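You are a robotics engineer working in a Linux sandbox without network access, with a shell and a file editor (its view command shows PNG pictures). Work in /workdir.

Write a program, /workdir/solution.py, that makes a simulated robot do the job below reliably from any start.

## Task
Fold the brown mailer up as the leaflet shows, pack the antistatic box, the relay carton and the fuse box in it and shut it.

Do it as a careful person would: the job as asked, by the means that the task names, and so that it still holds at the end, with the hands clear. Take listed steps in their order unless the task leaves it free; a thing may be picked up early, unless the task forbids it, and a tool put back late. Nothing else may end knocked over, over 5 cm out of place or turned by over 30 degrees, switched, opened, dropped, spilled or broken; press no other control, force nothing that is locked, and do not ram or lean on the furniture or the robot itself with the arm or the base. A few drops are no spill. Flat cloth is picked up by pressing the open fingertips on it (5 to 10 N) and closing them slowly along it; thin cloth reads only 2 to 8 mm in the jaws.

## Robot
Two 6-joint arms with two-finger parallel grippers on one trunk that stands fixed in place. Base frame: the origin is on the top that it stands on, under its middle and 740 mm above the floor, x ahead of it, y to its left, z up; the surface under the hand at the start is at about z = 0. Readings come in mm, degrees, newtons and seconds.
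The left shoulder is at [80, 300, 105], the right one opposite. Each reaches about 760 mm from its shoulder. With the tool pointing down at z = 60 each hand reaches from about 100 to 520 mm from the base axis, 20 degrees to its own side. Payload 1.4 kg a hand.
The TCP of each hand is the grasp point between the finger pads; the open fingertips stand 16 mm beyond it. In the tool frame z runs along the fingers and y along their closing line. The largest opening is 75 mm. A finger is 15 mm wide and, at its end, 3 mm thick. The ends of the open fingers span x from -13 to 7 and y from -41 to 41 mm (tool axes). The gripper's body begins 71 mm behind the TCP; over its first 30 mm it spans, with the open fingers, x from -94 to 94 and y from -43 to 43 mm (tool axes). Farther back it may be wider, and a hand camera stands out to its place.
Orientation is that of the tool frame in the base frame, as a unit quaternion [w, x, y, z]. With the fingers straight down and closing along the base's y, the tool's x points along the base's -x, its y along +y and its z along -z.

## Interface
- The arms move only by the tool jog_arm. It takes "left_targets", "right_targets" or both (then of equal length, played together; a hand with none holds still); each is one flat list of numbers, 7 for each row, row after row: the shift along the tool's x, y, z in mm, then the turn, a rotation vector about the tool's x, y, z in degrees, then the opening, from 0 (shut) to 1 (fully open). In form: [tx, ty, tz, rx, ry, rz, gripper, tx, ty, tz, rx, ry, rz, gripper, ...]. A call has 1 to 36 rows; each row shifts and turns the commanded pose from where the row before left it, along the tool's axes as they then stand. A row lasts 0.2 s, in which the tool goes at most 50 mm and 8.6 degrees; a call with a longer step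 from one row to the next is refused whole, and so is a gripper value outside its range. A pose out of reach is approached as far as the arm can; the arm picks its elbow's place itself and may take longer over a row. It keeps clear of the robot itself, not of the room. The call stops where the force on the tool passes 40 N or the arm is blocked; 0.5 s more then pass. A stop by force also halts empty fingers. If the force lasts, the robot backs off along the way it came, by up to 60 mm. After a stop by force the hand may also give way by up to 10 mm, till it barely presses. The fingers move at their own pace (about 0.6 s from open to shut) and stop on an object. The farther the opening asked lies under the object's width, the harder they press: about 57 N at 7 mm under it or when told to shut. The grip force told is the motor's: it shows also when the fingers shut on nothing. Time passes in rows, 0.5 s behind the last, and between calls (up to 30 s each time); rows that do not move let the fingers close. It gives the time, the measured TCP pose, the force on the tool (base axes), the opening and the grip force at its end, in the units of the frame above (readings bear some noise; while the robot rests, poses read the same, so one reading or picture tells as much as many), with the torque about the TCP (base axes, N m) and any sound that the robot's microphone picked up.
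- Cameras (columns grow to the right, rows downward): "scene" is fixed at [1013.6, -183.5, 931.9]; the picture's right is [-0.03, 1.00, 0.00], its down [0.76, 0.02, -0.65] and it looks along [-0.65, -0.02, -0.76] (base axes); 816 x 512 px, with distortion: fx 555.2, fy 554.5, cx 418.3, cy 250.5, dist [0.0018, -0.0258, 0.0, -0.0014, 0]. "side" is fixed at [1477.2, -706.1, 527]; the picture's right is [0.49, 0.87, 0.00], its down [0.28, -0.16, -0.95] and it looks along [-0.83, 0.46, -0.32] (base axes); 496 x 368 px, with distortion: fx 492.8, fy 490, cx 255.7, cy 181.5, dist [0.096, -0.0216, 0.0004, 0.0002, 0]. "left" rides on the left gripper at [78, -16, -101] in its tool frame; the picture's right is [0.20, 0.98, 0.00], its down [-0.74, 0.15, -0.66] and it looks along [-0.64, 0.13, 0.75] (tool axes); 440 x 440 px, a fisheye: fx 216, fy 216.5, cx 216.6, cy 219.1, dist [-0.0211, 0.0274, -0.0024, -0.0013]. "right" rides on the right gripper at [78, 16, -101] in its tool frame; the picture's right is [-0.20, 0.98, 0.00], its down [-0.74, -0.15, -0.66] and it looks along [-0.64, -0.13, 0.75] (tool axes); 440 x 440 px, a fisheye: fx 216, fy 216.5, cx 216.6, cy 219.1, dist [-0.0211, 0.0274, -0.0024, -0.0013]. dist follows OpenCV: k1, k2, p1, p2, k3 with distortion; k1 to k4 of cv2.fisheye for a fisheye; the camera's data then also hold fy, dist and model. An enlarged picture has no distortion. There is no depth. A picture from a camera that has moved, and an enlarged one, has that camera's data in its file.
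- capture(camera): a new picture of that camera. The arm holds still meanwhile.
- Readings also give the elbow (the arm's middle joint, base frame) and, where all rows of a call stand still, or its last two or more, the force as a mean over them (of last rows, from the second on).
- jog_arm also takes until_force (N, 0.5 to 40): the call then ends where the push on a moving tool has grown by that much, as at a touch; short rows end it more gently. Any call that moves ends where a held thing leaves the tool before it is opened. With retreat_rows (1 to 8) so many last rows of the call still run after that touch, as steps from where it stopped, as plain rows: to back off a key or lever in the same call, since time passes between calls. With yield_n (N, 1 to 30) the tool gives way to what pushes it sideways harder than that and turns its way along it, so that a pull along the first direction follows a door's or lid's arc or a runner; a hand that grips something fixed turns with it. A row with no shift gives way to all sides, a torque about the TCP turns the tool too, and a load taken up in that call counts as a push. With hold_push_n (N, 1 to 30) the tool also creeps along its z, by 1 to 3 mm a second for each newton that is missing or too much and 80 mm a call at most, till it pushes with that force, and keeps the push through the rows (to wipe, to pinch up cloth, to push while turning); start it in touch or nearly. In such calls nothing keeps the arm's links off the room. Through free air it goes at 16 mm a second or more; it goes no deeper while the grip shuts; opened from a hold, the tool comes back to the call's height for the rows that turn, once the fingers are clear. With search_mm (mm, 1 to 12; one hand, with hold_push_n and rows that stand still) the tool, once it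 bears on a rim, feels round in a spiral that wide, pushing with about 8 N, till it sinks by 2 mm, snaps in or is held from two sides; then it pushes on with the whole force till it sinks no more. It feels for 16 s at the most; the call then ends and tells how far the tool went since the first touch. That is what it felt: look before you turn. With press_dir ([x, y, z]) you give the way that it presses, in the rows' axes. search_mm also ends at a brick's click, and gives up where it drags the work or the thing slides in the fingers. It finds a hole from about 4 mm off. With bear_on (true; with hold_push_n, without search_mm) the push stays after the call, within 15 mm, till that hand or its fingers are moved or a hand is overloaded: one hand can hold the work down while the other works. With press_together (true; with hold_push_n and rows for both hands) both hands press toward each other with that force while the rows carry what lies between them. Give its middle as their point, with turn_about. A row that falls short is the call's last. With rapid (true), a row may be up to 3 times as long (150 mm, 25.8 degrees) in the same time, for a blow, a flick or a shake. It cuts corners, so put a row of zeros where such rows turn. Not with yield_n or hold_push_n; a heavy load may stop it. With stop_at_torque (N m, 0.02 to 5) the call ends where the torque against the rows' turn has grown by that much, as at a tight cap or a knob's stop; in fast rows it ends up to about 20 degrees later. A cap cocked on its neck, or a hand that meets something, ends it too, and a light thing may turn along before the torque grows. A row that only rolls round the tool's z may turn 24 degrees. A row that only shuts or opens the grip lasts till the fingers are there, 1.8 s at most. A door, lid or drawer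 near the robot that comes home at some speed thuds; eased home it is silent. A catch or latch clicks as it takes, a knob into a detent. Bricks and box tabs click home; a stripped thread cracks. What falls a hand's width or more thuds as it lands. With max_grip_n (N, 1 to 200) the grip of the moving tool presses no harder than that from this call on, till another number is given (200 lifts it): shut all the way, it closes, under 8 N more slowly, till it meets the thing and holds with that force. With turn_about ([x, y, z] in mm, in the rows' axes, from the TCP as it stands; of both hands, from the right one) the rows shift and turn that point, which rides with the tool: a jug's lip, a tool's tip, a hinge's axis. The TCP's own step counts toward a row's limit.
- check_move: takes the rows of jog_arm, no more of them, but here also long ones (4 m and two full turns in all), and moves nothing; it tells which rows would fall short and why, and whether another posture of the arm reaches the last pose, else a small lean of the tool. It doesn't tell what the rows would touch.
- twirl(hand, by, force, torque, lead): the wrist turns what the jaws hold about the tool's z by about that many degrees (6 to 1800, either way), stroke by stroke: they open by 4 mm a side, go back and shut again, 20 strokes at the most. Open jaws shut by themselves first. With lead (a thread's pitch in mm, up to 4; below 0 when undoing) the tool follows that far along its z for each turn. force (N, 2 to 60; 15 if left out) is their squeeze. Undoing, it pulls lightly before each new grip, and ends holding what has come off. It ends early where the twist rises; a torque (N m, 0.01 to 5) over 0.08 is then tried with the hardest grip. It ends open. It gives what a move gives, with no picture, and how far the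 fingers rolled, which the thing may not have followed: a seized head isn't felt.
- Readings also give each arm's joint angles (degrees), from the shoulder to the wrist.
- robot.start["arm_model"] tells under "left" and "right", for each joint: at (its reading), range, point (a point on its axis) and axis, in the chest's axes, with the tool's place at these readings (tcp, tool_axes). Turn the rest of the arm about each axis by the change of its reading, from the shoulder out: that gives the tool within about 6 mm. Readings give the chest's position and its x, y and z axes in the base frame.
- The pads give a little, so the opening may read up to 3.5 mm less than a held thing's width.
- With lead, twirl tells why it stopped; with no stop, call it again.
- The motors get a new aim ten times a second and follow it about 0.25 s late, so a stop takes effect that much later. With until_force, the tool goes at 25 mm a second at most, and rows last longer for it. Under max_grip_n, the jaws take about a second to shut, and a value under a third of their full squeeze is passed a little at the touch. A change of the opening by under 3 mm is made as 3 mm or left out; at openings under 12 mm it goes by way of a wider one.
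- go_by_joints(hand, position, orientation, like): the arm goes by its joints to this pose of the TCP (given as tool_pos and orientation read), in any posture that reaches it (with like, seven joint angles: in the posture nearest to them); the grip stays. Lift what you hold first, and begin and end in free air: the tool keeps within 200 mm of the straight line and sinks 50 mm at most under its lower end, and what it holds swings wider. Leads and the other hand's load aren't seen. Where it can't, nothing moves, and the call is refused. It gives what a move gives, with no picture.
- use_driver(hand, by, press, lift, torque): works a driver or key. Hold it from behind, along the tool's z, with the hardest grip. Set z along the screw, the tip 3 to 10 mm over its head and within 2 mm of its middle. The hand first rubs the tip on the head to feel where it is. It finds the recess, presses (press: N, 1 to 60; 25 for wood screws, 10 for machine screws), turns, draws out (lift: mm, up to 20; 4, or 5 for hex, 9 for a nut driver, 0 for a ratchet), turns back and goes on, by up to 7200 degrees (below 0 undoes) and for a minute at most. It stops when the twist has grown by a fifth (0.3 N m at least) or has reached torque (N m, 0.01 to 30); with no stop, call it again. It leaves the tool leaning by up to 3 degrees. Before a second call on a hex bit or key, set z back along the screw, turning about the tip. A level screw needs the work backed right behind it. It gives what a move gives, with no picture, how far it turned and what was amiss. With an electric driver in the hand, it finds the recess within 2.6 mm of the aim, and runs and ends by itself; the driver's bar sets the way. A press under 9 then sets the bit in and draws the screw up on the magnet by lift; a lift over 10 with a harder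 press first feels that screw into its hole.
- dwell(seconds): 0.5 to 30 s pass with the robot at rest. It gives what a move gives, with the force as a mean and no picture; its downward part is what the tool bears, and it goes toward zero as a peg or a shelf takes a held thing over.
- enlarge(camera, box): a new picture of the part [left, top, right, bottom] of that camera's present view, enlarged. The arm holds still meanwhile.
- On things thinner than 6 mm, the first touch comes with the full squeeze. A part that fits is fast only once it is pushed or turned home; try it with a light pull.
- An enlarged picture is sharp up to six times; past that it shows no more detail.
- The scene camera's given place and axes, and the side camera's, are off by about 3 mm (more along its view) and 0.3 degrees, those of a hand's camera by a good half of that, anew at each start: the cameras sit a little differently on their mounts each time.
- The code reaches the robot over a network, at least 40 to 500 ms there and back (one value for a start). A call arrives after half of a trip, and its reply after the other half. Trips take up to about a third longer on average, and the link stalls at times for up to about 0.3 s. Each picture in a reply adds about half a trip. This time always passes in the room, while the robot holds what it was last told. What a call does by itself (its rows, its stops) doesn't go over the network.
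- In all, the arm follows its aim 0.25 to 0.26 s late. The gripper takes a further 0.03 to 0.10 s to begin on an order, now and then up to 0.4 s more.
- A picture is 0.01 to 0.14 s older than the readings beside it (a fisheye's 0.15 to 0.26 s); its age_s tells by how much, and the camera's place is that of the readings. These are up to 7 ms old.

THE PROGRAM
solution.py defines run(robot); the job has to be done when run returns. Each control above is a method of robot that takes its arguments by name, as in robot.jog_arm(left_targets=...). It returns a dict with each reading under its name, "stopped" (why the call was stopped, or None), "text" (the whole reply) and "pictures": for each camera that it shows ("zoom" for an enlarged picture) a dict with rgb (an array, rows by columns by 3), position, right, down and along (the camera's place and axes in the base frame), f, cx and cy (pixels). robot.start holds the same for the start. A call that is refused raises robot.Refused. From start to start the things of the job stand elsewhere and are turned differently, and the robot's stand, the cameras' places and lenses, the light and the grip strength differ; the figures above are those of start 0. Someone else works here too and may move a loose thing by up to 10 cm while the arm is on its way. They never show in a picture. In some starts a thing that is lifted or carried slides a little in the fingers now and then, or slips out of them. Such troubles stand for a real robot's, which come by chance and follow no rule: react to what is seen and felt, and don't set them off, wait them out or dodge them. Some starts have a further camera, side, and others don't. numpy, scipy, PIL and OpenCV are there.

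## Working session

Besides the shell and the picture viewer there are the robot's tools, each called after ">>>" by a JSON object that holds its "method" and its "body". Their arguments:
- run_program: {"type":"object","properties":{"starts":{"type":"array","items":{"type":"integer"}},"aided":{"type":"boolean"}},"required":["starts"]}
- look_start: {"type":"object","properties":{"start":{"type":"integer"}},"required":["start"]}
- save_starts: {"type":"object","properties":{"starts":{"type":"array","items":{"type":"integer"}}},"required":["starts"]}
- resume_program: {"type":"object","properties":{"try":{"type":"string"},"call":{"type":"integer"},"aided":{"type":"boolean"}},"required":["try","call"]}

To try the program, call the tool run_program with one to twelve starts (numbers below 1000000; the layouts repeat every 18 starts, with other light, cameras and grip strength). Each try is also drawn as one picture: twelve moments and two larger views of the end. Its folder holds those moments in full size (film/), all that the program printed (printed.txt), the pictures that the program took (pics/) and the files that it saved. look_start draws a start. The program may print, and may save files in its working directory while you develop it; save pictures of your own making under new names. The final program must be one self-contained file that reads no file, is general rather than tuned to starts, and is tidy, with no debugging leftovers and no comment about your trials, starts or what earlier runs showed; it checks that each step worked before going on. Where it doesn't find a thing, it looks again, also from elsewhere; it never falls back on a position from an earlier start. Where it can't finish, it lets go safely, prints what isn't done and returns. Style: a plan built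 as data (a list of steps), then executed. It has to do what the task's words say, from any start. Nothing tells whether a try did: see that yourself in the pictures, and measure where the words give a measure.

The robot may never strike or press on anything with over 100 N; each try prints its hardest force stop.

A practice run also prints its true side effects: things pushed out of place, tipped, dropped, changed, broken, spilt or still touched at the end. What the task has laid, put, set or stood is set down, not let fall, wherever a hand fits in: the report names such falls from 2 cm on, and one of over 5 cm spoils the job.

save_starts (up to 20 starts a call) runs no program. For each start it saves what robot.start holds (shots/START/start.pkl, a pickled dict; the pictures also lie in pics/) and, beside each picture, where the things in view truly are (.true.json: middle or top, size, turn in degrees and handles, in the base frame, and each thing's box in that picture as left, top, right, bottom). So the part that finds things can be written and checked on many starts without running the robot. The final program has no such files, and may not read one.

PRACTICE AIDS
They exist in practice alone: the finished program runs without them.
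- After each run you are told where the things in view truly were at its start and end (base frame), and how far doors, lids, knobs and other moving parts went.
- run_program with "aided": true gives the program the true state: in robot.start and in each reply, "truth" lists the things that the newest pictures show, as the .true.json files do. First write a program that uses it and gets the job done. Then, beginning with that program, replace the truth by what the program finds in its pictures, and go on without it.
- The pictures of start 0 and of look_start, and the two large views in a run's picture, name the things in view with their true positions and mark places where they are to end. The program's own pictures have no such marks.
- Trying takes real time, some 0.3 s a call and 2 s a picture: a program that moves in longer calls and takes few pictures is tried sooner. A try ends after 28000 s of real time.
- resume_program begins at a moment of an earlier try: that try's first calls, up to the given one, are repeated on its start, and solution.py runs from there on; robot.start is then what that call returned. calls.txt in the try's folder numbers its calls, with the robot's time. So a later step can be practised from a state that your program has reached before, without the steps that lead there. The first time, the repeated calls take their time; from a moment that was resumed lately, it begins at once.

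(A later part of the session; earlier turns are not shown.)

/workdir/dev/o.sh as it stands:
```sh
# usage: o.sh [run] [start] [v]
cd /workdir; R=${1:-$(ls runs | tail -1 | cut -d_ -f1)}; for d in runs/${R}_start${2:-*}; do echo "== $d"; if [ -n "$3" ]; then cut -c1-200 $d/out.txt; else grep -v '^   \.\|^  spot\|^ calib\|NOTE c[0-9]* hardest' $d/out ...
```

```bash
cd /workdir; cat src/track.py
```

```text
from sight import *


# ---------------------------------------------------------------- following the mailer as it is folded

CREASES = [name for name in PANELS if name != "base"]
SWING = {"front": (0, 130), "back": (0, 130), "lid": (-60, 100), "tuck": (-30, 110), "outer": (0, 110), "inner": (-12, 100),
         "front ear": (-80, 140), "back ear": (-80, 140), "wing": (-30, 130)}
SCANNED = [crease for crease in CREASES if crease.rstrip("+-") in SWING]


def build_edges():
    """Points along every panel's edges (panel, place, way out), and every panel as a set of half planes."""
    owners, points, normals, planes = [], [], [], np.zeros((len(PANELS), 12, 3))
    for i, (*_, outline) in enumerate(PANELS.values()):
        outline = outline[::int(np.sign(cv2.contourArea(outline.astype(np.float32), True)))]
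        p, n = along(outline, 8)
        owners, points, normals = owners + [i] * len(p), points + list(p), normals + list(n)
        hull = cv2.convexHull(outline.astype(np.float32))[:, 0]
        for k, (a, b) in enumerate(zip(hull, np.roll(hull, -1, 0))):
            out = unit((b - a)[::-1] * (1, -1))
            planes[i, k] = *out, -out @ a
    return np.array(owners), lifted(np.array(points), 1.5), lifted(np.array(normals)), planes


def hangs_on(panel, crease):
    return panel == crease or (panel != "base" and hangs_on(PANELS[panel][0], crease))


OWNER, SPOT, OUT, HALF_PLANES = build_edges()
MOVES = {crease: np.array([hangs_on(panel, crease) for panel in PANELS])[OWNER] for crease in PANELS}


def frames(angles):
    return np.array([frame(panel, angles) for panel in PANELS])


def first_hit(F, eye, points):
    """How far (mm) the first panel on the line of sight through each point lies behind it; below 0 before it."""
    rays, origins = (points - eye) @ F[:, :3, :3], np.einsum("pi,pij->pj", eye - F[:, :3, 3], F[:, :3, :3])
    share = (1.5 - origins[:, 2:]) / (rays[..., 2] + 1e-9)
    hits = origins[:, None, :2] + share[..., None] * rays[..., :2]
    inside = (HALF_PLANES[..., :2] @ hits.transpose(0, 2, 1) + HALF_PLANES[..., 2:]).max(1) <= 0
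    share = np.where(inside & (share > 0), share, np.inf)
    first = share.argmin(0), np.arange(len(points))
    return (share[first] - 1) * (np.abs(rays[..., 2][first]) + 1e-9)


class Contour:
    """Those of the chosen edge points that stand out from what is behind them, for a view from T (mailer frame)."""

    def __init__(self, view, T, F, chosen):
        self.view, self.T = view, T
        index, eye = np.flatnonzero(chosen), self.T[:3, 3]
        R = F[OWNER[index], :3, :3]
        middle = np.einsum("nij,nj->ni", R, SPOT[index]) + F[OWNER[index], :3, 3]
        out, face = np.einsum("nij,nj->ni", R, OUT[index]), R[..., 2]
        across = np.cross(np.cross(face, out), middle - eye)
        across *= (np.sign((across * out).sum(1)) / (np.linalg.norm(across, axis=1) + 1e-9))[:, None]
        points = middle + 1.5 * np.sign((across * face).sum(1, keepdims=True)) * face
        beside, upon = first_hit(F, eye, np.r_[points + 2 * across, middle - out]).reshape(2, -1)
        keep = (beside > 6) & (upon > -1) & view.holds(view.project(points, self.T), 6)
        self.index, self.points, self.across, self.open = index[keep], points[keep], across[keep], np.isinf(beside[keep])
        self.broad = (across * out).sum(1)[keep] > 0.15

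    def profile(self, offsets):
        """What the picture shows at these distances (mm) outside each point."""
        pixels = self.view.project(self.points[:, None] + np.array(offsets)[:, None] * self.across[:, None], self.T)
        return (sample(image, pixels) for image in self.view.maps)

    def support(self):
        """For each point, how much the picture speaks for an edge there (up to 1) or against it (down to -1)."""
        if not len(self.points):
            return np.zeros(0)
        shade, card, table = self.profile((-6.0, -3.0, 3.0, 6.0))
        step = np.linalg.norm(np.diff(shade, axis=1), axis=-1) @ (-1, 1, -1)
        return self.broad * (card[:, 1] * np.where(self.open, 1 - 1.7 * card[:, 2], np.clip(14 * step - 0.4, -0.5, 0.8)) - table[:, 1])

    def match(self, reach):
        """For each point, how far outside it (mm) the picture's edge lies, and whether there is one."""
        if not len(self.points):
            return np.zeros(0), np.zeros(0, bool)
        steps = np.arange(-reach - 3, reach + 3.1, 0.5)
        shade, card, _ = self.profile(steps)
        strength = np.linalg.norm(gaussian_filter1d(shade, 2, axis=1, order=1), axis=-1)
        strength = strength[:, 6:-6] - 0.5 * (strength[:, :-12] + strength[:, 12:])
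        peaks = (strength >= np.roll(strength, 1, 1)) & (strength >= np.roll(strength, -1, 1)) & (strength > 0.005)
        peaks &= (card[:, :-12] > 0.5) & ((card[:, 12:] < 0.5) == self.open[:, None])
        worth = peaks * np.minimum(strength, 0.02) * (1 - 0.7 * np.abs(steps[6:-6]) / reach)
        return steps[6 + worth.argmax(1)], worth.max(1) > 0


def is_rolled(angles, side):
    """Whether a side wall stands folded double."""
    return angles["outer" + side] > 70 and angles["top" + side] + angles["inner" + side] > 135


def is_hidden(angles, crease):
    return "ear" in crease and is_rolled(angles, crease[-1])


def bent(angles, crease, angle):
    """The angles with one crease changed; a side wall's narrow top bends along with its inner wall."""
    top = {"top" + crease[-1]: max(angle - 18, 0)} if crease.startswith("inner") else {}
    return {**angles, crease: angle, **top}


class Fit:
    """The mailer's pose and creases, and small corrections of the cameras' places, fitted to a set of views."""

    def __init__(self, eyes, views, M, angles):
        self.eyes, self.views, self.M, self.angles = eyes, views, M, dict(angles)
        self.errors = {view.camera: np.zeros(6) for view in views}
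        self.places = [view.T for view in views]

    def contours(self, angles, chosen):
        F = frames(angles)
        return [Contour(view, inv(self.M) @ T, F, chosen) for view, T in zip(self.views, self.places)]

    def support(self, angles, crease="base"):
        return np.concatenate([c.support() for c in self.contours(angles, MOVES[crease])])

    def find_pose(self, chosen, reach, step):
        """Try poses within `reach` mm for the one at which the chosen edges best part card from the rest."""
        shifts, turns = np.arange(-reach, reach + 1, step), np.arange(-reach, reach + 1, step) / 3
        grid = lifted(np.stack(np.meshgrid(shifts, shifts), -1).reshape(-1, 2))
        scores = np.zeros((len(turns), len(grid))) - 0.02 * (np.linalg.norm(grid, axis=1) + 3 * np.abs(turns)[:, None])
        for c in self.contours(self.angles, chosen):
            points, across = c.points[c.open][::2], c.across[c.open][::2]
            for score, turn in zip(scores, turns if len(points) else ()):
                inside, outside = (c.view.project((points + s * 0.6 * step * across) @ rot([0, 0, turn]).T + grid[:, None], c.T) for s in (-1, 1))
                score += (sample(c.view.maps[1], inside) * (1 - sample(c.view.maps[1], outside)) * c.view.holds(outside)).sum(1)
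        turn, shift = np.unravel_index(np.argmax(scores), scores.shape)
        self.M = self.M @ place(*grid[shift, :2], turns[turn])

    def scan(self, angles, crease):
        """The angles with this crease where the views best support the panels that hang on it."""
        if is_hidden(angles, crease):
            return {**angles, crease: 90.0}
        low, high = SWING[crease.rstrip("+-")]
        tries = [bent(angles, crease, a) for a in np.arange(low, high + 1, 4.0)] + [angles]
        return max(tries, key=lambda a: self.support(a, crease).sum() + 3 * (a is angles))

    def refine(self, loose, reaches):
        """Least squares on the edges' offsets; every unknown is a screw motion of the edge points."""
        start, moved = self.angles, np.zeros(3)
        spread = np.r_[30, 30, 10, [15 if c in loose else 2.5 for c in CREASES],
                       np.concatenate([(0.25, 0.25, 0.3, 0.8, 0.8, 0.8) if v.camera in HANDS else (0.08, 0.08, 0.08, 1, 1, 2) for v in self.views])]
        for reach in reaches:
            F, rows, offsets = frames(self.angles), [], []
            hinges = [(F[i + 1, :3, :3] @ (PANELS[c][2][1], -PANELS[c][2][0], 0), apply(F[i + 1], (*PANELS[c][1], 1.5))) for i, c in enumerate(CREASES)]
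            for k, c in enumerate(self.contours(self.angles, MOVES["base"])):
                offset, found = c.match(reach)
                turning = lambda axis, p: np.radians((np.cross(axis, c.points - p) * c.across).sum(1))
                J = np.zeros((len(offset), len(spread)))
                J[:, :3 + len(CREASES)] = np.transpose([*c.across.T[:2], turning(UP, 0), *[turning(*hinge) * MOVES[crease][c.index] for hinge, crease in zip(hinges, CREASES)]])
                if c.view.camera in HANDS:
                    _, P, A = self.eyes.rig.arm[c.view.camera].chain(c.view.posture[0] + self.eyes.errors[c.view.camera][6:])
                    camera = [turning(a, p) for a, p in zip(A @ self.M[:3, :3], apply(inv(self.M), P))]
                else:
                    camera = [turning(a, c.T[:3, 3]) for a in c.T[:3, :3].T] + [c.across @ a for a in c.T[:3, :3].T]
                J[:, 3 + len(CREASES) + 6 * k:][:, :6] = -np.transpose(camera)
                rows, offsets = rows + [J[found]], offsets + [offset[found]]
            J, offsets, x = np.vstack(rows), np.concatenate(offsets), np.zeros(len(spread))
            so_far = np.r_[moved, [self.angles[c] - start[c] for c in CREASES], np.concatenate(list(self.errors.values()))]
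            for scale in (reach, reach / 3, max(reach / 6, 0.8)):
                weights = 0.3 / (1 + ((offsets - J @ x) / scale) ** 2)
                information = (J.T * weights) @ J + np.diag(spread ** -2.0)
                x = np.linalg.solve(information, (J.T * weights) @ offsets - so_far / spread ** 2)
            moved, self.M = moved + x[:3], self.M @ place(*x[:3])
            self.angles = {c: 90.0 if is_hidden(self.angles, c) else self.angles[c] + d for c, d in zip(CREASES, x[3:])}
            for k, (view, d) in enumerate(zip(self.views, x[3 + len(CREASES):].reshape(-1, 6))):
                error = self.errors[view.camera] = self.errors[view.camera] + d
                self.places[k] = (self.eyes.true_place(view, self.eyes.errors[view.camera] + np.r_[np.zeros(6), error])
                                  if view.camera in HANDS else view.T @ nudge(np.roll(error, 3)))

    def solve(self, expected, doubtful, search):
        """Scan the `doubtful` creases, both as they were and as `expected`, then any other that doesn't fit."""
        if search:
            steady = MOVES["base"] & ~np.any([MOVES[c] for c in doubtful], axis=0)
            self.find_pose(steady, 96, 12)
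            self.find_pose(steady, 12, 4)
        guesses, loose = [self.angles] + [{**self.angles, **expected}] * bool(expected), set(doubtful)
        for crease in filter(loose.__contains__, SCANNED):
            guesses = [self.scan(angles, crease) for angles in guesses]
        self.angles = max(guesses, key=lambda angles: self.support(angles).sum())
        self.refine(loose, (9, 6, 4))
        for crease in SCANNED:
            support = self.support(self.angles, crease)
            if support.sum() < 0.4 * np.abs(support).sum() - 1:
                self.angles = self.scan(self.angles, crease)
                loose.add(crease)
        self.refine(loose, (5, 3, 3))
        support = self.support(self.angles)
        self.worth, self.share = support.sum(), support.sum() / (np.abs(support).sum() + 30)
        return self


def track(eyes, views, M, angles, expected):
    """The best fit to the views, from the mailer's last known state and the angles that the last step aimed at."""
    for view in views:
        tint = cv2.blur(view.tint, (3, 3)) - view.table
        share = tint @ CARD_TINT / (CARD_TINT @ CARD_TINT)
        card = (share > 0.55) & (share < 4) & (np.abs(tint @ unit(CARD_TINT[::-1] * (-1, 1))) < 0.04 + 0.025 * share)
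        table = ~card & (np.linalg.norm(tint, axis=-1) < 0.055)
        view.maps = [m.astype(np.float32) for m in (np.dstack([view.log[..., 1], 1.5 * view.tint]), card, table)]
    best = Fit(eyes, views, M, angles).solve(expected, expected, True)
    flaps = [c for c in CREASES if c[-1] in "+-"]
    for doubtful, search in (({*flaps, *expected}, True), (CREASES, False)):
        if best.share < 0.72:
            best = max(best, Fit(eyes, views, M, angles).solve(expected, doubtful, search), key=lambda fit: fit.worth)
    return best
```

>>> {"method": "resume_program", "body": {"try": "062_start13", "call": 466, "aided": true}}

```text
start 13: the program ran to its end; ended at 1111 s after 159 calls; force stops 0; side effects: none; picture: runs/063_start13/film.png
truly, at the start (base frame, mm): brown mailer middle [255.0, 81.0, 2.0], turned 139.0 degrees; antistatic box middle [314.0, -328.0, 9.0], turned -46.0 degrees; brown mailer inside top [253.0, 78.0, 3.0], turned 139.0 degrees; relay carton middle [568.0, -166.0, 9.0], turned -147.0 degrees; fuse box middle [408.0, -397.0, 9.0], turned -17.0 degrees; brown mailer front wall middle [321.0, 156.0, 2.0], turned to 0.0 degrees (shut 90.0, open 0.0); brown mailer right front ear middle [219.0, 244.0, 2.0], turned to 0.0 degrees (shut 90.0, open 0.0); brown mailer left front ear middle [422.0, 67.0, 2.0], turned to 0.0 degrees (shut 90.0, open 0.0); brown mailer left lid wing middle [216.0, -151.0, 2.0], turned to 0.0 degrees (shut 90.0, open 0.0); brown mailer left inner wall middle [418.0, -62.0, 2.0], turned to 0.0 degrees (shut 90.0, open 0.0); brown mailer left back ear middle [292.0, -83.0, 2.0], turned to 0.0 degrees (shut 90.0, open 0.0); brown mailer left wall top middle [391.0, -38.0, 2.0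], turned to 0.0 degrees (shut 90.0, open 0.0); brown mailer right outer wall middle [148.0, 174.0, 2.0], turned to 0.0 degrees (shut 90.0, open 0.0); brown mailer left outer wall middle [363.0, -13.0, 2.0], turned to 0.0 degrees (shut 90.0, open 0.0); brown mailer right wall top middle [120.0, 199.0, 2.0], turned to 0.0 degrees (shut 90.0, open 0.0); brown mailer right inner wall middle [92.0, 223.0, 2.0], turned to 0.0 degrees (shut 90.0, open 0.0)
truly, at the end (base frame, mm): brown mailer middle [360.0, -47.0, 2.0], turned 77.0 degrees; antistatic box middle [326.0, -75.0, 12.0], turned 77.0 degrees; brown mailer inside top [356.0, -46.0, 3.0], turned 77.0 degrees; relay carton middle [395.0, -14.0, 12.0], turned -103.0 degrees; fuse box middle [382.0, -91.0, 12.0], turned 78.0 degrees; brown mailer right lid wing middle [338.0, 83.0, 134.0], turned to 9.6 degrees (shut 90.0, open 0.0); brown mailer left lid wing middle [309.0, -134.0, 130.0], turned to 92.5 degrees (shut 90.0, open 0.0); brown mailer left wall top middle [336.0, -150.0, 69.0], turned to 94.1 degrees (shut 90.0, open 0.0); brown mailer right wall top middle [383.0, 55.0, 69.0], turned to 93.4 degrees (shut 90.0, open 0.0); brown mailer left front ear middle [372.0, -158.0, 34.0], turned to 89.6 degrees (shut 90.0, open 0.0); brown mailer left outer wall middle [335.0, -153.0, 36.0], turned to 89.6 degrees (shut 90.0, open 0.0); brown mailer left inner wall middle [337.0, -146.0, 36.0], turned to 85.3 degrees (shut 90.0, open 0.0); brown mailer right outer wall middle [384.0, 58.0, 36.0], turned to 89.6 degrees (shut 90.0, open 0.0); brown mailer right inner wall middle [382.0, 52.0, 36.0], turned to 86.0 degrees (shut 90.0, open 0.0); brown mailer right back ear middle [348.0, 63.0, 34.0], turned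 to 89.6 degrees (shut 90.0, open 0.0); brown mailer right front ear middle [419.0, 47.0, 34.0], turned to 89.6 degrees (shut 90.0, open 0.0)
truly, parts that move: brown mailer front wall turns from 90 (shut) to 0 (open) degrees: 0 at the start, 0 to 161 on the way, 89.7 at the end; brown mailer right front ear turns from 90 (shut) to 0 (open) degrees: 0 at the start, -77.1 to 135.5 on the way, 89.6 at the end; brown mailer left front ear turns from 90 (shut) to 0 (open) degrees: 0 at the start, -77.1 to 142.8 on the way, 89.6 at the end; brown mailer left lid wing turns from 90 (shut) to 0 (open) degrees: 0 at the start, 0 to 170.1 on the way, 92.5 at the end; brown mailer left inner wall turns from 90 (shut) to 0 (open) degrees: 0 at the start, 0 to 112.5 on the way, 85.3 at the end; brown mailer left back ear turns from 90 (shut) to 0 (open) degrees: 0 at the start, -75.4 to 151.7 on the way, 89.6 at the end; brown mailer left wall top turns from 90 (shut) to 0 (open) degrees: 0 at the start, -1.3 to 98.9 on the way, 94.1 at the end; brown mailer right outer wall turns from 90 (shut) to 0 (open) degrees: 0 at the start, 0 to 90.9 on the way, 89.6 at the end
resumed 062_start13/step20.pkl
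```

>>> {"method": "resume_program", "body": {"try": "062_start5", "call": 238, "aided": true}}

```text
start 5: the program ran to its end; ended at 689 s after 186 calls; force stops 0; side effects: none; picture: runs/064_start5/film.png
truly, at the start (base frame, mm): brown mailer middle [239.0, -148.0, 2.0], turned 167.0 degrees; antistatic box middle [491.0, -236.0, 11.0], turned -125.0 degrees; brown mailer inside top [238.0, -152.0, 3.0], turned 167.0 degrees; relay carton middle [601.0, -319.0, 9.0], turned 104.0 degrees; fuse box middle [456.0, -353.0, 9.0], turned -32.0 degrees; brown mailer left back ear middle [349.0, -274.0, 2.0], turned to 0.0 degrees (shut 90.0, open 0.0); brown mailer left wall top middle [415.0, -187.0, 2.0], turned to -0.0 degrees (shut 90.0, open 0.0); brown mailer left inner wall middle [451.0, -195.0, 2.0], turned to -0.0 degrees (shut 90.0, open 0.0); brown mailer left lid wing middle [315.0, -370.0, 2.0], turned to 0.0 degrees (shut 90.0, open 0.0); brown mailer left outer wall middle [378.0, -179.0, 2.0], turned to -0.0 degrees (shut 90.0, open 0.0); brown mailer back wall middle [217.0, -246.0, 2.0], turned to 0.0 degrees (shut 90.0, open 0.0); brown mailer lid middle [195.0, -342.0, 2.0], turned to -0.0 degrees (shut 90.0, open 0.0); brown mailer left front ear middle [393.0, -81.0, 2.0], turned to -0.0 degrees (shut 90.0, open 0.0); brown mailer tuck flap middle [174.0, -435.0, 2.0], turned to -0.0 degrees (shut 90.0, open 0.0); brown mailer front wall middle [261.0, -50.0, 2.0], turned to -0.0 degrees (shut 90.0, open 0.0); brown mailer right back ear middle [86.0, -215.0, 2.0], turned to 0.0 degrees (shut 90.0, open 0.0)
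truly, at the end (base frame, mm): brown mailer middle [362.0, -45.0, 2.0], turned 88.0 degrees; antistatic box middle [277.0, -555.0, 9.0], turned 164.0 degrees; brown mailer inside top [358.0, -45.0, 3.0], turned 88.0 degrees; relay carton middle [357.0, -636.0, 9.0], turned -165.0 degrees; fuse box middle [319.0, -484.0, 9.0], turned 1.0 degrees; brown mailer right wall top middle [366.0, 108.0, 56.0], turned to 33.0 degrees (shut 90.0, open 0.0); brown mailer right inner wall middle [366.0, 78.0, 74.0], turned to 72.2 degrees (shut 90.0, open 0.0); brown mailer right lid wing middle [271.0, 79.0, 131.0], turned to 5.6 degrees (shut 90.0, open 0.0); brown mailer left lid wing middle [262.0, -165.0, 130.0], turned to 0.1 degrees (shut 90.0, open 0.0); brown mailer right outer wall middle [366.0, 85.0, 27.0], turned to 48.9 degrees (shut 90.0, open 0.0); brown mailer left front ear middle [439.0, -180.0, 33.0], turned to -21.7 degrees (shut 90.0, open 0.0); brown mailer right front ear middle [405.0, 62.0, 37.0], turned to 82.4 degrees (shut 90.0, open 0.0); brown mailer left inner wall middle [357.0, -262.0, 2.0], turned to 0.2 degrees (shut 90.0, open 0.0); brown mailer left wall top middle [358.0, -225.0, 2.0], turned to 0.3 degrees (shut 90.0, open 0.0); brown mailer right back ear middle [326.0, 61.0, 36.0], turned to 89.0 degrees (shut 90.0, open 0.0); brown mailer left outer wall middle [359.0, -188.0, 2.0], turned to 0.3 degrees (shut 90.0, open 0.0)
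truly, parts that move: brown mailer left back ear turns from 90 (shut) to 0 (open) degrees: 0 at the start, -73.6 to 0.3 on the way, -34.6 at the end; brown mailer left wall top turns from 90 (shut) to 0 (open) degrees: -0 at the start, -0.2 to 13 on the way, 0.3 at the end; brown mailer left inner wall turns from 90 (shut) to 0 (open) degrees: -0 at the start, -0 to 2.4 on the way, 0.2 at the end; brown mailer left lid wing turns from 90 (shut) to 0 (open) degrees: 0 at the start, 0 to 0.1 on the way, 0.1 at the end; brown mailer left outer wall turns from 90 (shut) to 0 (open) degrees: -0 at the start, -3.8 to 1.5 on the way, 0.3 at the end; brown mailer back wall turns from 90 (shut) to 0 (open) degrees: 0 at the start, -0.1 to 88.8 on the way, 85.9 at the end; brown mailer lid turns from 90 (shut) to 0 (open) degrees: -0 at the start, -42 to 14.2 on the way, -19.1 at the end; brown mailer left front ear turns from 90 (shut) to 0 (open) degrees: -0 at the start, -42.6 to 1.5 on the way, -21.7 at the end
resumed 062_start5/step09.pkl
```

```bash
cd /workdir; ls runs | tail -4; sh dev/o.sh 063 13 v; sh dev/o.sh 064 5 v
```

```text
062_start13
062_start5
063_start13
064_start5
== runs/063_start13
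resumed 062_start13/step20.pkl
#20 crease a lid wing c466 t=817
   . rim c471 l(95,-32,66) e(3,6,-7) o35.9 g0 F95.4,-49.9,66.0/95.3,-14.0,66.7 t+=94 I+=87 (0.0,1.0,-0.0)
   . wing 15 c473 r(141,108,112) e(1,-5,1) o66.0 g0 F141.9,78.2,125.3/139.1,138.4,98.2 W-=6 t+=95 I+=86 (0.0,0.0,-0.0)
   . wing 45 c474 r(132,94,118) e(1,-0,-1) o65.8 g0 F132.4,63.7,130.4/132.0,124.2,104.6 W-=14 t+=95 I+=86 (0.0,0.0,-0.0)
   . wing 75 c475 r(111,86,124) e(-1,4,1) o66.0 g0 F110.4,55.4,137.1/110.6,116.2,111.6 W-=4 t+=95 I+=86 L=10 (-1.0,-1.0,-0.0)
   . wing 105 c476 r(93,76,126) e(5,-5,2) o66.0 g0 F93.9,45.9,139.7/92.8,106.2,112.9 t+=95 I+=86 L=20 (-1.0,-1.0,-0.0)
   . wing 135 c477 r(66,97,120) e(-2,7,-0) o66.0 g0 F64.9,66.5,132.1/66.4,127.8,107.9 W-=4 t+=95 I+=86 L=14 W+=1 (4.1,3.9,-3.0)
   . pinch c479 r(68,90,121) e(0,-0,1) o8.5 g0 t+=95 I+=86 L=4 W+=1 (3.1,1.9,-2.0)
 look27 0.85 t=854 M=(364,-33,92) moved(1.4,-2.9,1.5) err(-0.6,-1.9,0.5) W-=-2[1]
   . rim c493 l(98,-33,64) e(5,5,-9) o35.9 g0 F97.8,-51.1,63.2/97.8,-15.2,64.0 W-=1 I-=99 t-=80 t+=94 I+=86 B=91 L=3 (0.6,1.9,-0.5)
   . wing 15 c495 r(142,87,126) e(1,-4,1) o65.8 g0 F142.7,54.4,125.9/141.2,120.1,126.9 W-=9 I-=99 t-=80 t+=94 I+=86 B=91 L=3 (0.6,1.9,-0.5)
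   . wing 45 c496 r(134,71,124) e(3,1,-1) o65.8 g0 F134.4,38.5,122.7/134.2,104.2,126.1 W-=24 I-=99 t-=80 t+=94 I+=86 B=91 L=3 (0.6,1.9,-0.5)
   . wing 75 c497 r(116,62,126) e(5,4,1) o65.8 g0 F116.6,29.0,123.6/115.6,94.7,127.9 W-=34 t-=83 t+=94 I+=86 B=91 L=3 (0.3,-4.1,2.5)
   . wing 105 c498 r(97,63,124) e(9,7,-1) o65.8 g0 F98.0,29.9,120.7/96.4,95.4,126.9 W-=15 t-=84 t+=94 I+=86 B=91 L=27 (1.2,-6.2,3.5)
   . wing 135 c499 r(82,70,123) e(15,4,-2) o65.8 g0 F83.7,37.8,119.9/80.3,103.2,126.3 W-=12 t-=84 t+=94 I+=85 B=91 L=28 W+=-5 (12.2,-5.9,-0.5)
   . pinch c501 r(70,65,124) e(3,-1,-1) o9.2 g0 W-=16 t-=84 t+=94 I+=85 B=91 L=6 (12.2,-5.9,0.5)
 look28 0.80 t=907 M=(381,-23,98) moved(9.8,-17.6,5.8) err(-0.1,-2.8,0.3) W-=15[16]
   . slide [105 -25  71] [-105  -25   71] [6.2 2.9 0. ] [-1.4  1.8  0. ] z [np.float64(70.0), np.float64(72.0)] c513 I-=95 t-=84 t+=94 I+=85 (-12.6,30.3,-7.3)
   . slide [105 -25  71] [-105  -25   71] [5.2 2.1 0. ] [-1.1  1.4  0. ] z [np.float64(70.0), np.float64(72.0)] c514 I-=95 t-=84 t+=94 I+=85 (-12.6,30.3,-7.3)
   . slide [105 -25  71] [-105  -25   71] [4.8 1.8 0. ] [-0.6  1.1  0. ] z [np.float64(70.0), np.float64(72.0)] c515 I-=95 t-=84 t+=94 I+=85 (-12.6,30.3,-7.3)
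 look29 0.88 t=928 M=(356,-39,92) moved(-4.2,2.8,1.4) err(0.7,-3.2,0.6)
   . rim c527 l(96,-32,65) e(4,6,-8) o35.9 g0 F95.9,-50.0,64.8/96.0,-14.1,65.5 I-=95 t-=84 t+=94 I+=85 L=5 (-0.7,3.2,-0.6)
   . wing 15 c529 r(141,78,129) e(1,-8,2) o66.0 g0 F142.0,45.5,126.0/139.2,111.2,131.5 W-=24 I-=95 t-=84 t+=94 I+=85 L=5 (-0.7,3.2,-0.6)
   . wing 45 c530 r(133,63,126) e(2,-3,1) o65.8 g0 F132.9,30.0,121.9/132.6,95.4,129.5 W-=39 I-=95 t-=84 t+=94 I+=85 L=5 (-0.7,3.2,-0.6)
   . wing 75 c531 r(113,51,124) e(2,-1,0) o66.0 g0 F113.3,18.8,119.7/113.2,84.2,127.9 W-=75 I-=94 t-=85 t+=94 I+=85 L=5 (-0.7,3.2,-0.6)
   . wing 105 c532 r(89,52,126) e(1,1,2) o66.0 g0 F89.4,19.5,121.2/89.0,84.9,130.2 W-=112 I-=94 t-=85 t+=94 I+=85 (-0.7,3.2,-0.6)
   . wing 135 c533 r(66,64,128) e(-1,3,3) o66.0 g0 F66.2,31.2,122.9/66.5,96.6,132.4 W-=135 I-=95 t-=85 t+=94 I+=85 L=-0 (-0.7,3.2,-0.6)
   . pinch c535 r(67,59,127) e(0,-2,2) o8.7 g2 W-=170 I-=95 t-=85 t+=94 I+=85 (-0.7,3.2,-0.6)
 look30 0.81 t=965 M=(356,-37,92) moved(1.6,0.0,0.2) err(1.2,-3.2,-0.2) L=8[2] W-=93[92]
#21 crease the tuck flap c544 t=965
   . rim c547 r(96,-38,68) e(4,-0,-5) o35.6 g0 F96.5,-55.9,67.8/96.4,-20.3,67.8 I-=86 t-=95 t+=94 I+=85 L=1 T=0 (-1.3,3.1,0.2)
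   . pinch c550 l(67,59,232) e(-1,1,-0) o2.1 g51 I-=86 t-=95 t+=94 I+=85 L=3 (-1.3,3.1,0.2)
   . tuck 30 c551 l(67,32,227) e(-1,-4,1) o2.1 g51 I-=86 t-=95 t+=94 I+=85 T=24 (-1.3,3.1,0.2)
   . tuck 60 c552 l(67,22,214) e(-1,-2,2) o2.1 g51 I-=86 t-=95 t+=94 I+=85 T=55 (-1.3,3.1,0.2)
   . tuck 90 c553 l(67,21,196) e(-1,-1,2) o2.1 g51 I-=86 t-=95 t+=94 I+=85 L=5 T=87 (-1.3,3.1,0.2)
   . tuck 115 c554 l(68,26,181) e(-0,-0,1) o2.1 g51 I-=86 t-=95 t+=94 I+=85 L=4 T=114 (-1.3,3.1,0.2)
 look31 0.86 t=1003 M=(356,-38,92) moved(-0.8,0.0,-0.1) err(0.4,-3.1,-0.2) T=57[58]
#22 crease a lid wing c564 t=1003
   . rim c569 r(96,-35,68) e(4,3,-5) o35.6 g0 F96.0,-53.1,67.8/96.0,-17.5,68.0 I-=86 t-=95 t+=94 I+=85 (-0.5,3.1,0.2)
   . wing 15 c571 l(142,83,128) e(1,-6,2) o65.5 g0 F142.7,50.1,126.9/142.1,115.6,129.9 I-=85 t-=95 t+=94 I+=85 W+=13 (-0.5,3.1,0.2)
   . wing 45 c572 l(131,65,126) e(0,-3,1) o65.5 g0 F131.7,32.4,124.3/131.1,97.8,128.5 I-=85 t-=95 t+=94 I+=85 W+=33 (-0.5,3.1,0.2)
   . wing 75 c573 l(112,60,127) e(-0,5,3) o65.3 g0 F111.2,27.2,123.7/111.8,92.2,130.2 I-=85 t-=95 t+=94 I+=85 W+=39 (-0.5,3.1,0.2)
   . wing 105 c574 l(91,65,127) e(3,11,3) o65.3 g0 F90.5,32.2,122.7/91.6,96.9,131.6 I-=85 t-=95 t+=94 I+=85 L=30 W+=10 (-0.6,0.1,-1.8)
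   . wing 135 c575 l(72,79,123) e(5,15,-2) o65.1 g0 F72.0,46.9,117.4/72.3,111.1,128.2 W-=104 I-=85 t-=95 t+=94 I+=86 L=30 W+=10 (-15.1,10.8,6.2)
   . pinch c577 l(69,69,122) e(2,5,-3) o9.0 g0 W-=100 I-=85 t-=95 t+=94 I+=86 L=30 W+=9 (-15.1,10.8,6.2)
 look32 0.86 t=1041 M=(354,-46,89) moved(-8.2,2.6,-2.4) err(1.3,-1.9,0.4) W+=7[9]
   . rim c588 r(94,-35,67) e(2,3,-6) o35.6 g0 F94.1,-53.3,66.4/94.3,-17.7,66.6 I-=86 t-=95 t+=94 I+=86 (-1.3,1.9,-0.4)
   . wing 15 c590 l(141,75,130) e(-1,-8,2) o65.8 g0 F140.8,42.8,126.3/140.5,108.0,134.6 I-=86 t-=95 t+=94 I+=86 W+=12 (-1.3,1.9,-0.4)
   . wing 45 c591 l(130,60,126) e(-1,-3,2) o65.5 g0 F130.3,27.3,121.4/129.9,92.0,131.5 I-=86 t-=95 t+=94 I+=86 W+=29 (-1.3,1.9,-0.4)
   . wing 75 c592 l(110,57,128) e(-2,7,5) o65.5 g0 F109.8,24.9,121.7/110.3,89.2,134.5 I-=86 t-=95 t+=94 I+=86 W+=37 (-1.3,0.9,-1.4)
   . wing 105 c593 l(85,61,128) e(-3,12,6) o65.5 g0 F84.4,29.0,121.2/86.6,93.0,134.8 W-=96 I-=86 t-=95 t+=94 I+=86 L=28 W+=12 (-2.3,-4.1,-3.4)
   . wing 135 c594 l(65,70,128) e(-2,11,4) o65.5 g0 F64.1,37.6,121.1/66.5,101.7,134.4 I-=86 t-=95 t+=94 I+=86 L=24 W+=17 (-2.3,-4.1,-3.4)
   . pinch c596 l(66,63,126) e(-1,4,1) o8.3 g0 I-=86 t-=95 t+=94 I+=86 L=14 W+=11 (-2.3,-4.1,-3.4)
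 look33 0.83 t=1075 M=(359,-48,83) moved(-1.5,-5.3,-6.5) err(0.9,-1.1,-0.1) W+=8[9]
   . rim c608 r(96,-35,67) e(4,3,-6) o35.6 g0 F96.0,-53.2,66.7/95.9,-17.6,66.9 I-=86 t-=94 t+=94 I+=86 (-0.9,1.1,0.1)
   . wing 15 c610 l(141,77,129) e(0,-8,1) o66.0 g0 F141.7,44.0,125.9/141.1,109.6,132.9 I-=86 t-=94 t+=94 I+=86 W+=12 (-0.9,1.1,0.1)
   . wing 45 c611 l(131,60,127) e(1,-4,2) o66.0 g0 F131.8,27.7,122.5/131.2,93.2,131.1 I-=86 t-=94 t+=94 I+=86 W+=28 (-0.9,1.1,0.1)
   . wing 75 c612 l(112,55,126) e(0,3,3) o65.8 g0 F111.7,22.5,120.4/111.4,87.3,132.1 I-=86 t-=94 t+=93 I+=86 W+=37 (-0.8,0.1,-0.9)
   . wing 105 c613 l(85,61,126) e(-3,12,3) o65.8 g0 F85.0,29.1,119.5/85.8,93.7,132.3 I-=86 t-=94 t+=94 I+=86 L=27 (-2.3,-5.1,-3.9)
   . wing 135 c614 l(65,70,127) e(-3,9,2) o66.0 g0 F64.0,37.1,120.3/65.3,101.9,132.9 I-=86 t-=94 t+=94 I+=86 L=22 W+=16 (-2.3,-5.1,-3.9)
   . pinch c616 l(67,62,124) e(-0,2,-1) o9.4 g0 I-=86 t-=94 t+=94 I+=86 L=14 (-2.3,-5.1,-3.9)
 look34 0.87 t=1110 M=(364,-49,76) moved(-0.3,-5.6,-6.5) err(1.2,-1.5,0.4) W+=9[10]
FAILED crease a lid wing
== runs/064_start5
resumed 062_start5/step09.pkl
#9 fold a back ear in c238 t=398
   . back ear 0 c245 l(153,79,27) e(0,-7,-1) o0.0 g40 BE+=16 (0.0,0.0,-0.0)
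   . back ear 50 c246 l(138,38,38) e(-2,-2,2) o0.0 g40 BE+=54 (0.0,0.0,-0.0)
   . back ear 110 c247 l(94,29,41) e(-1,3,2) o0.0 g40 BE+=106 (0.0,0.0,-0.0)
   . back ear 170 c248 l(61,58,34) e(0,2,-1) o0.0 g39 BE+=172 (0.0,0.0,-0.0)
 look15 0.84 t=429 M=(359,-36,90) moved(0.4,-0.5,0.0) err(0.4,-1.5,0.0) BE+=90[89]
#10 fold a front ear in c258 t=429
   . front ear 0 c266 l(150,-69,34) e(-1,7,-3) o0.0 g28 FE+=10 (-0.4,0.5,-0.0)
   . front ear 50 c267 l(139,-36,36) e(-1,2,-2) o0.0 g27 FE+=48 (-0.4,0.5,-0.0)
   . front ear 110 c268 l(91,-24,40) e(-4,-1,1) o0.0 g28 FE+=110 (-0.4,0.5,-0.0)
   . front ear 170 c269 l(65,-50,38) e(4,4,1) o0.0 g27 F=77 FE+=155 (-0.4,0.5,-0.0)
 look16 0.83 t=463 M=(358,-37,90) moved(-0.6,0.7,-0.1) err(-0.2,0.2,-0.1) FE+=81[81]
#11 pry up a side panel c279 t=463
#12 roll a side wall over and lock it c279 t=463
   . in c286 l(224,-7,18) e(7,-1,-2) o0.0 g37 O+=6 t+=10 I+=10 (-0.8,-0.2,0.1)
   . raise 18 c287 l(220,-7,35) e(4,-1,0) o0.0 g37 O+=14 t+=9 I+=8 (-0.8,-0.2,0.1)
   . raise 28 c288 l(211,-7,54) e(3,-1,1) o0.0 g37 O+=22 t+=9 I+=8 (-0.8,-0.2,0.1)
   . raise 40 c289 l(195,-7,73) e(2,-1,1) o0.0 g37 O+=35 t+=8 I+=7 (-0.8,-0.2,0.1)
   . raise 55 c290 l(171,-7,89) e(1,-1,-0) o0.0 g37 O+=50 t+=8 I+=7 (-0.8,-0.2,0.1)
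   . raise 75 c291 l(136,-7,105) e(0,-1,2) o0.0 g36 FE+=84 O+=71 t+=7 I+=6 (-0.8,-0.2,0.1)
   . raise 95 c292 l(100,-7,106) e(1,-1,1) o0.0 g37 FE+=91 O+=90 t+=7 I+=6 (-0.8,-0.2,0.1)
   . again c295 l(125,-6,78) e(1,0,-1) o65.7 g0 F139.1,-5.7,48.1/110.1,-6.2,107.0 FE+=89 O+=88 (-0.8,-0.2,0.1)
   . over 108 c296 l(110,-6,78) e(1,0,-1) o65.7 g0 F128.4,-5.3,50.3/92.0,-6.1,105.1 BE+=102 FE+=98 O+=92 t+=12 I+=10 (-0.8,-0.2,0.1)
   . over 100 c297 l(100,-6,73) e(4,0,-1) o65.7 g0 F122.9,-5.2,49.7/77.4,-6.0,97.0 BE+=110 FE+=103 O+=93 t+=31 I+=13 (-0.8,-0.2,0.1)
   . over 86 c298 l(96,-6,67) e(5,0,-1) o65.7 g0 F124.2,-5.6,49.3/68.4,-6.0,84.0 BE+=111 FE+=103 O+=93 t+=54 I+=13 (-0.8,-0.2,0.1)
   . over 69 c299 l(97,-6,61) e(8,0,4) o65.7 g0 F128.0,-5.6,50.2/66.0,-5.9,71.8 BE+=111 FE+=103 O+=93 t+=60 I+=28 (-0.8,-0.2,0.1)
   . over 55 c300 l(99,-6,55) e(8,-0,9) o65.7 g0 F131.4,-5.8,47.8/67.5,-6.3,63.0 BE+=106 FE+=100 O+=92 t+=50 I+=56 (-0.8,-0.2,0.1)
   . over 43 c301 l(94,-8,41) e(-2,-2,3) o54.0 g1 F120.5,-7.5,36.8/67.3,-7.7,46.1 FE+=92 O+=90 t+=44 I+=83 (-0.8,-0.2,0.1)
  NOTE c302 stopped in row 4 (left hand): the held thing left the tool; the commanded pose is now the measured one
  NOTE c303 stopped in row 4 (left hand): the held thing left the tool; the commanded pose is now the measured one
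roll a side wall over and lock it: the arm stopped: stopped in row 4 (left hand): the held thing left the tool; the commanded pose is now the measured one
 look17 0.80 t=515 M=(358,-42,90) moved(-5.0,0.2,0.1) err(-0.1,-0.6,0.0) O+=51[51] t+=32[30] I+=58[61] FE+=80[81] BE+=89[89]
   . again c324 l(122,-5,75) e(-1,1,-4) o65.9 g0 F136.8,-4.6,45.6/107.5,-5.0,104.6 O+=58 (0.1,0.6,-0.0)
   . over 108 c325 l(108,-4,72) e(-1,2,-7) o65.9 g0 F126.4,-4.4,44.9/89.6,-4.3,99.6 FE+=84 O+=68 (0.1,0.6,-0.0)
   . over 100 c326 l(98,-5,67) e(2,1,-7) o65.9 g0 F121.6,-5.0,44.0/75.2,-4.8,90.8 FE+=86 O+=73 (0.1,0.6,-0.0)
   . over 86 c327 l(95,-5,57) e(4,1,-10) o65.9 g0 F122.9,-4.7,40.2/66.5,-4.7,74.2 FE+=86 O+=73 I+=72 (0.1,0.6,-0.0)
   . over 69 c328 l(88,-5,53) e(-1,1,-4) o65.9 g1 F119.1,-4.7,42.2/57.1,-4.4,64.3 FE+=99 O+=80 t+=35 I+=74 (0.1,0.6,-0.0)
   . over 55 c329 l(84,-5,51) e(-8,1,4) o63.2 g2 F114.2,-5.6,42.3/53.3,-5.4,59.0 FE+=108 O+=86 I+=77 (0.1,0.6,-0.0)
   . over 43 c330 l(83,-6,49) e(-13,0,10) o55.6 g7 F110.4,-6.0,42.6/56.0,-5.9,54.5 F=84 BE+=98 FE+=114 O+=91 t+=22 I+=89 (0.1,0.6,-0.0)
   . in c331 l(82,-5,50) e(-18,1,30) o49.4 g52 F106.9,-4.7,49.3/57.6,-4.4,51.2 F=84 BE+=103 FE+=110 O+=92 t+=2 I+=112 (0.1,0.6,-0.0)
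   . shut c333 l(106,-6,19) e(0,-0,-7) o8.2 g51 F=86 FE+=90 O+=90 t+=57 I+=123 (-0.9,-0.4,-1.0)
   . down c335 l(106,-7,14) e(1,-1,2) o8.6 g18 F=86 FE+=90 O+=90 t+=61 I+=119 (-0.9,-0.4,-1.0)
   . top c343 l(106,-7,70) e(0,-1,-1) o0.0 g40 O+=47 I+=83 (-0.9,-0.4,-1.0)
   . top c344 l(107,-6,67) e(1,-0,-4) o0.0 g40 F=84 O+=47 I+=84 (-0.9,-0.4,-1.0)
 look18 0.82 t=574 M=(359,-41,89) moved(0.1,-1.2,-0.3) err(1.0,-0.8,0.7) O+=48[47] t+=32[32] I+=71[71] FE+=83[82] BE+=89[89]
   . again c361 l(122,-4,75) e(-1,2,-4) o65.7 g0 F136.6,-4.0,46.1/107.2,-4.4,104.8 O+=59 (-0.9,0.8,-0.7)
   . over 108 c362 l(108,-4,71) e(-1,2,-8) o65.7 g0 F126.4,-4.4,44.1/89.5,-4.4,98.5 O+=67 (-0.9,0.8,-0.7)
   . over 100 c363 l(99,-5,67) e(2,1,-8) o65.7 g0 F121.9,-4.7,43.5/75.6,-4.8,90.1 FE+=86 O+=72 (-0.9,0.8,-0.7)
   . over 86 c364 l(95,-5,56) e(4,1,-11) o65.7 g0 F122.8,-5.2,39.3/66.3,-5.1,72.8 O+=70 I+=76 (-0.9,0.8,-0.7)
   . over 69 c365 l(89,-5,52) e(-0,1,-5) o65.7 g0 F120.3,-5.3,41.1/58.4,-5.3,62.9 FE+=97 O+=76 I+=78 (-0.9,0.8,-0.7)
   . over 55 c366 l(85,-7,48) e(-6,-1,1) o63.4 g4 F115.7,-6.7,40.1/54.5,-6.6,56.6 FE+=108 O+=82 t+=28 I+=86 (-0.9,0.8,-0.7)
   . over 43 c367 l(85,-7,46) e(-12,-1,8) o55.9 g8 F111.9,-7.2,40.3/57.2,-7.1,51.9 FE+=112 O+=88 t+=21 I+=94 (-0.9,0.8,-0.7)
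   . in c368 l(84,-5,47) e(-16,1,27) o47.0 g41 F107.4,-5.5,46.8/60.4,-5.2,47.8 F=89 BE+=96 FE+=110 O+=91 t+=0 I+=118 (-0.9,0.8,-0.7)
   . shut c370 l(105,-8,25) e(-1,-2,-1) o8.2 g52 F=89 FE+=90 O+=90 t+=57 I+=122 (-1.9,0.8,-0.7)
   . down c372 l(106,-8,18) e(0,-2,6) o8.6 g19 F=89 FE+=90 O+=90 t+=61 I+=119 (-1.9,0.8,-0.7)
   . top c379 l(105,-5,68) e(0,1,-3) o0.0 g40 t+=35 I+=84 (-1.9,0.8,-0.7)
   . top c380 l(106,-5,66) e(1,1,-5) o0.0 g40 t+=35 I+=84 (-1.9,0.8,-0.7)
 look19 0.84 t=633 M=(360,-43,89) moved(-1.0,-0.3,-0.2) err(0.9,-1.1,0.5) O+=48[47] t+=33[32] I+=72[72] FE+=84[83] BE+=90[89]
   . again c397 l(120,-5,75) e(-3,1,-4) o65.9 g0 F134.5,-5.4,45.6/105.4,-5.5,104.7 O+=60 (-0.9,1.1,-0.5)
   . over 108 c398 l(108,-6,72) e(-1,-0,-7) o65.9 g0 F126.2,-6.1,44.5/89.3,-6.4,99.1 O+=68 (-0.9,1.1,-0.5)
   . over 100 c399 l(97,-7,66) e(0,-1,-9) o65.9 g0 F120.0,-7.0,42.7/73.7,-7.1,89.6 FE+=87 O+=74 (-0.9,1.1,-0.5)
   . over 86 c400 l(93,-6,55) e(2,-0,-12) o65.9 g0 F121.5,-6.2,38.6/64.9,-6.4,72.3 O+=71 I+=76 (-0.9,1.1,-0.5)
   . over 69 c401 l(90,-7,52) e(0,-1,-6) o65.9 g0 F121.0,-6.9,40.9/58.6,-6.5,62.3 BE+=98 FE+=87 O+=75 I+=80 (-0.9,1.1,-0.5)
   . over 55 c402 l(86,-7,49) e(-5,-1,3) o63.4 g2 F117.1,-7.1,41.3/55.8,-6.7,57.6 BE+=105 FE+=88 O+=80 I+=83 (-0.9,1.1,-0.5)
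   . over 43 c403 l(86,-7,47) e(-11,-1,8) o55.0 g4 F112.5,-7.4,41.2/58.6,-7.2,52.2 B=89 BE+=112 FE+=89 O+=87 t+=26 I+=90 (-0.9,1.1,-0.5)
   . in c404 l(97,-7,13) e(-4,-1,-7) o30.4 g1 F111.8,-7.3,14.6/81.5,-7.3,11.5 FE+=90 O+=90 t+=46 I+=116 (-0.9,1.1,-0.5)
   . shut c406 l(105,-10,14) e(-1,-4,-12) o8.4 g46 FE+=90 O+=90 t+=57 I+=122 (-1.9,0.1,-0.5)
   . down c408 l(105,-11,10) e(-0,-5,-2) o8.8 g18 FE+=90 O+=90 t+=61 I+=119 (-1.9,0.1,-0.5)
   . top c414 l(104,-6,70) e(-1,-0,-1) o0.0 g40 I+=82 (-1.9,0.1,-0.5)
   . top c415 l(105,-5,67) e(0,1,-4) o0.0 g40 I+=83 (-1.9,0.1,-0.5)
 look20 0.85 t=689 M=(361,-44,89) moved(-1.9,-1.4,-0.7) err(0.0,-1.5,0.8) O+=49[49] t+=36[33] I+=68[72] FE+=83[82] BE+=90[89]
FAILED roll a side wall over and lock it
```

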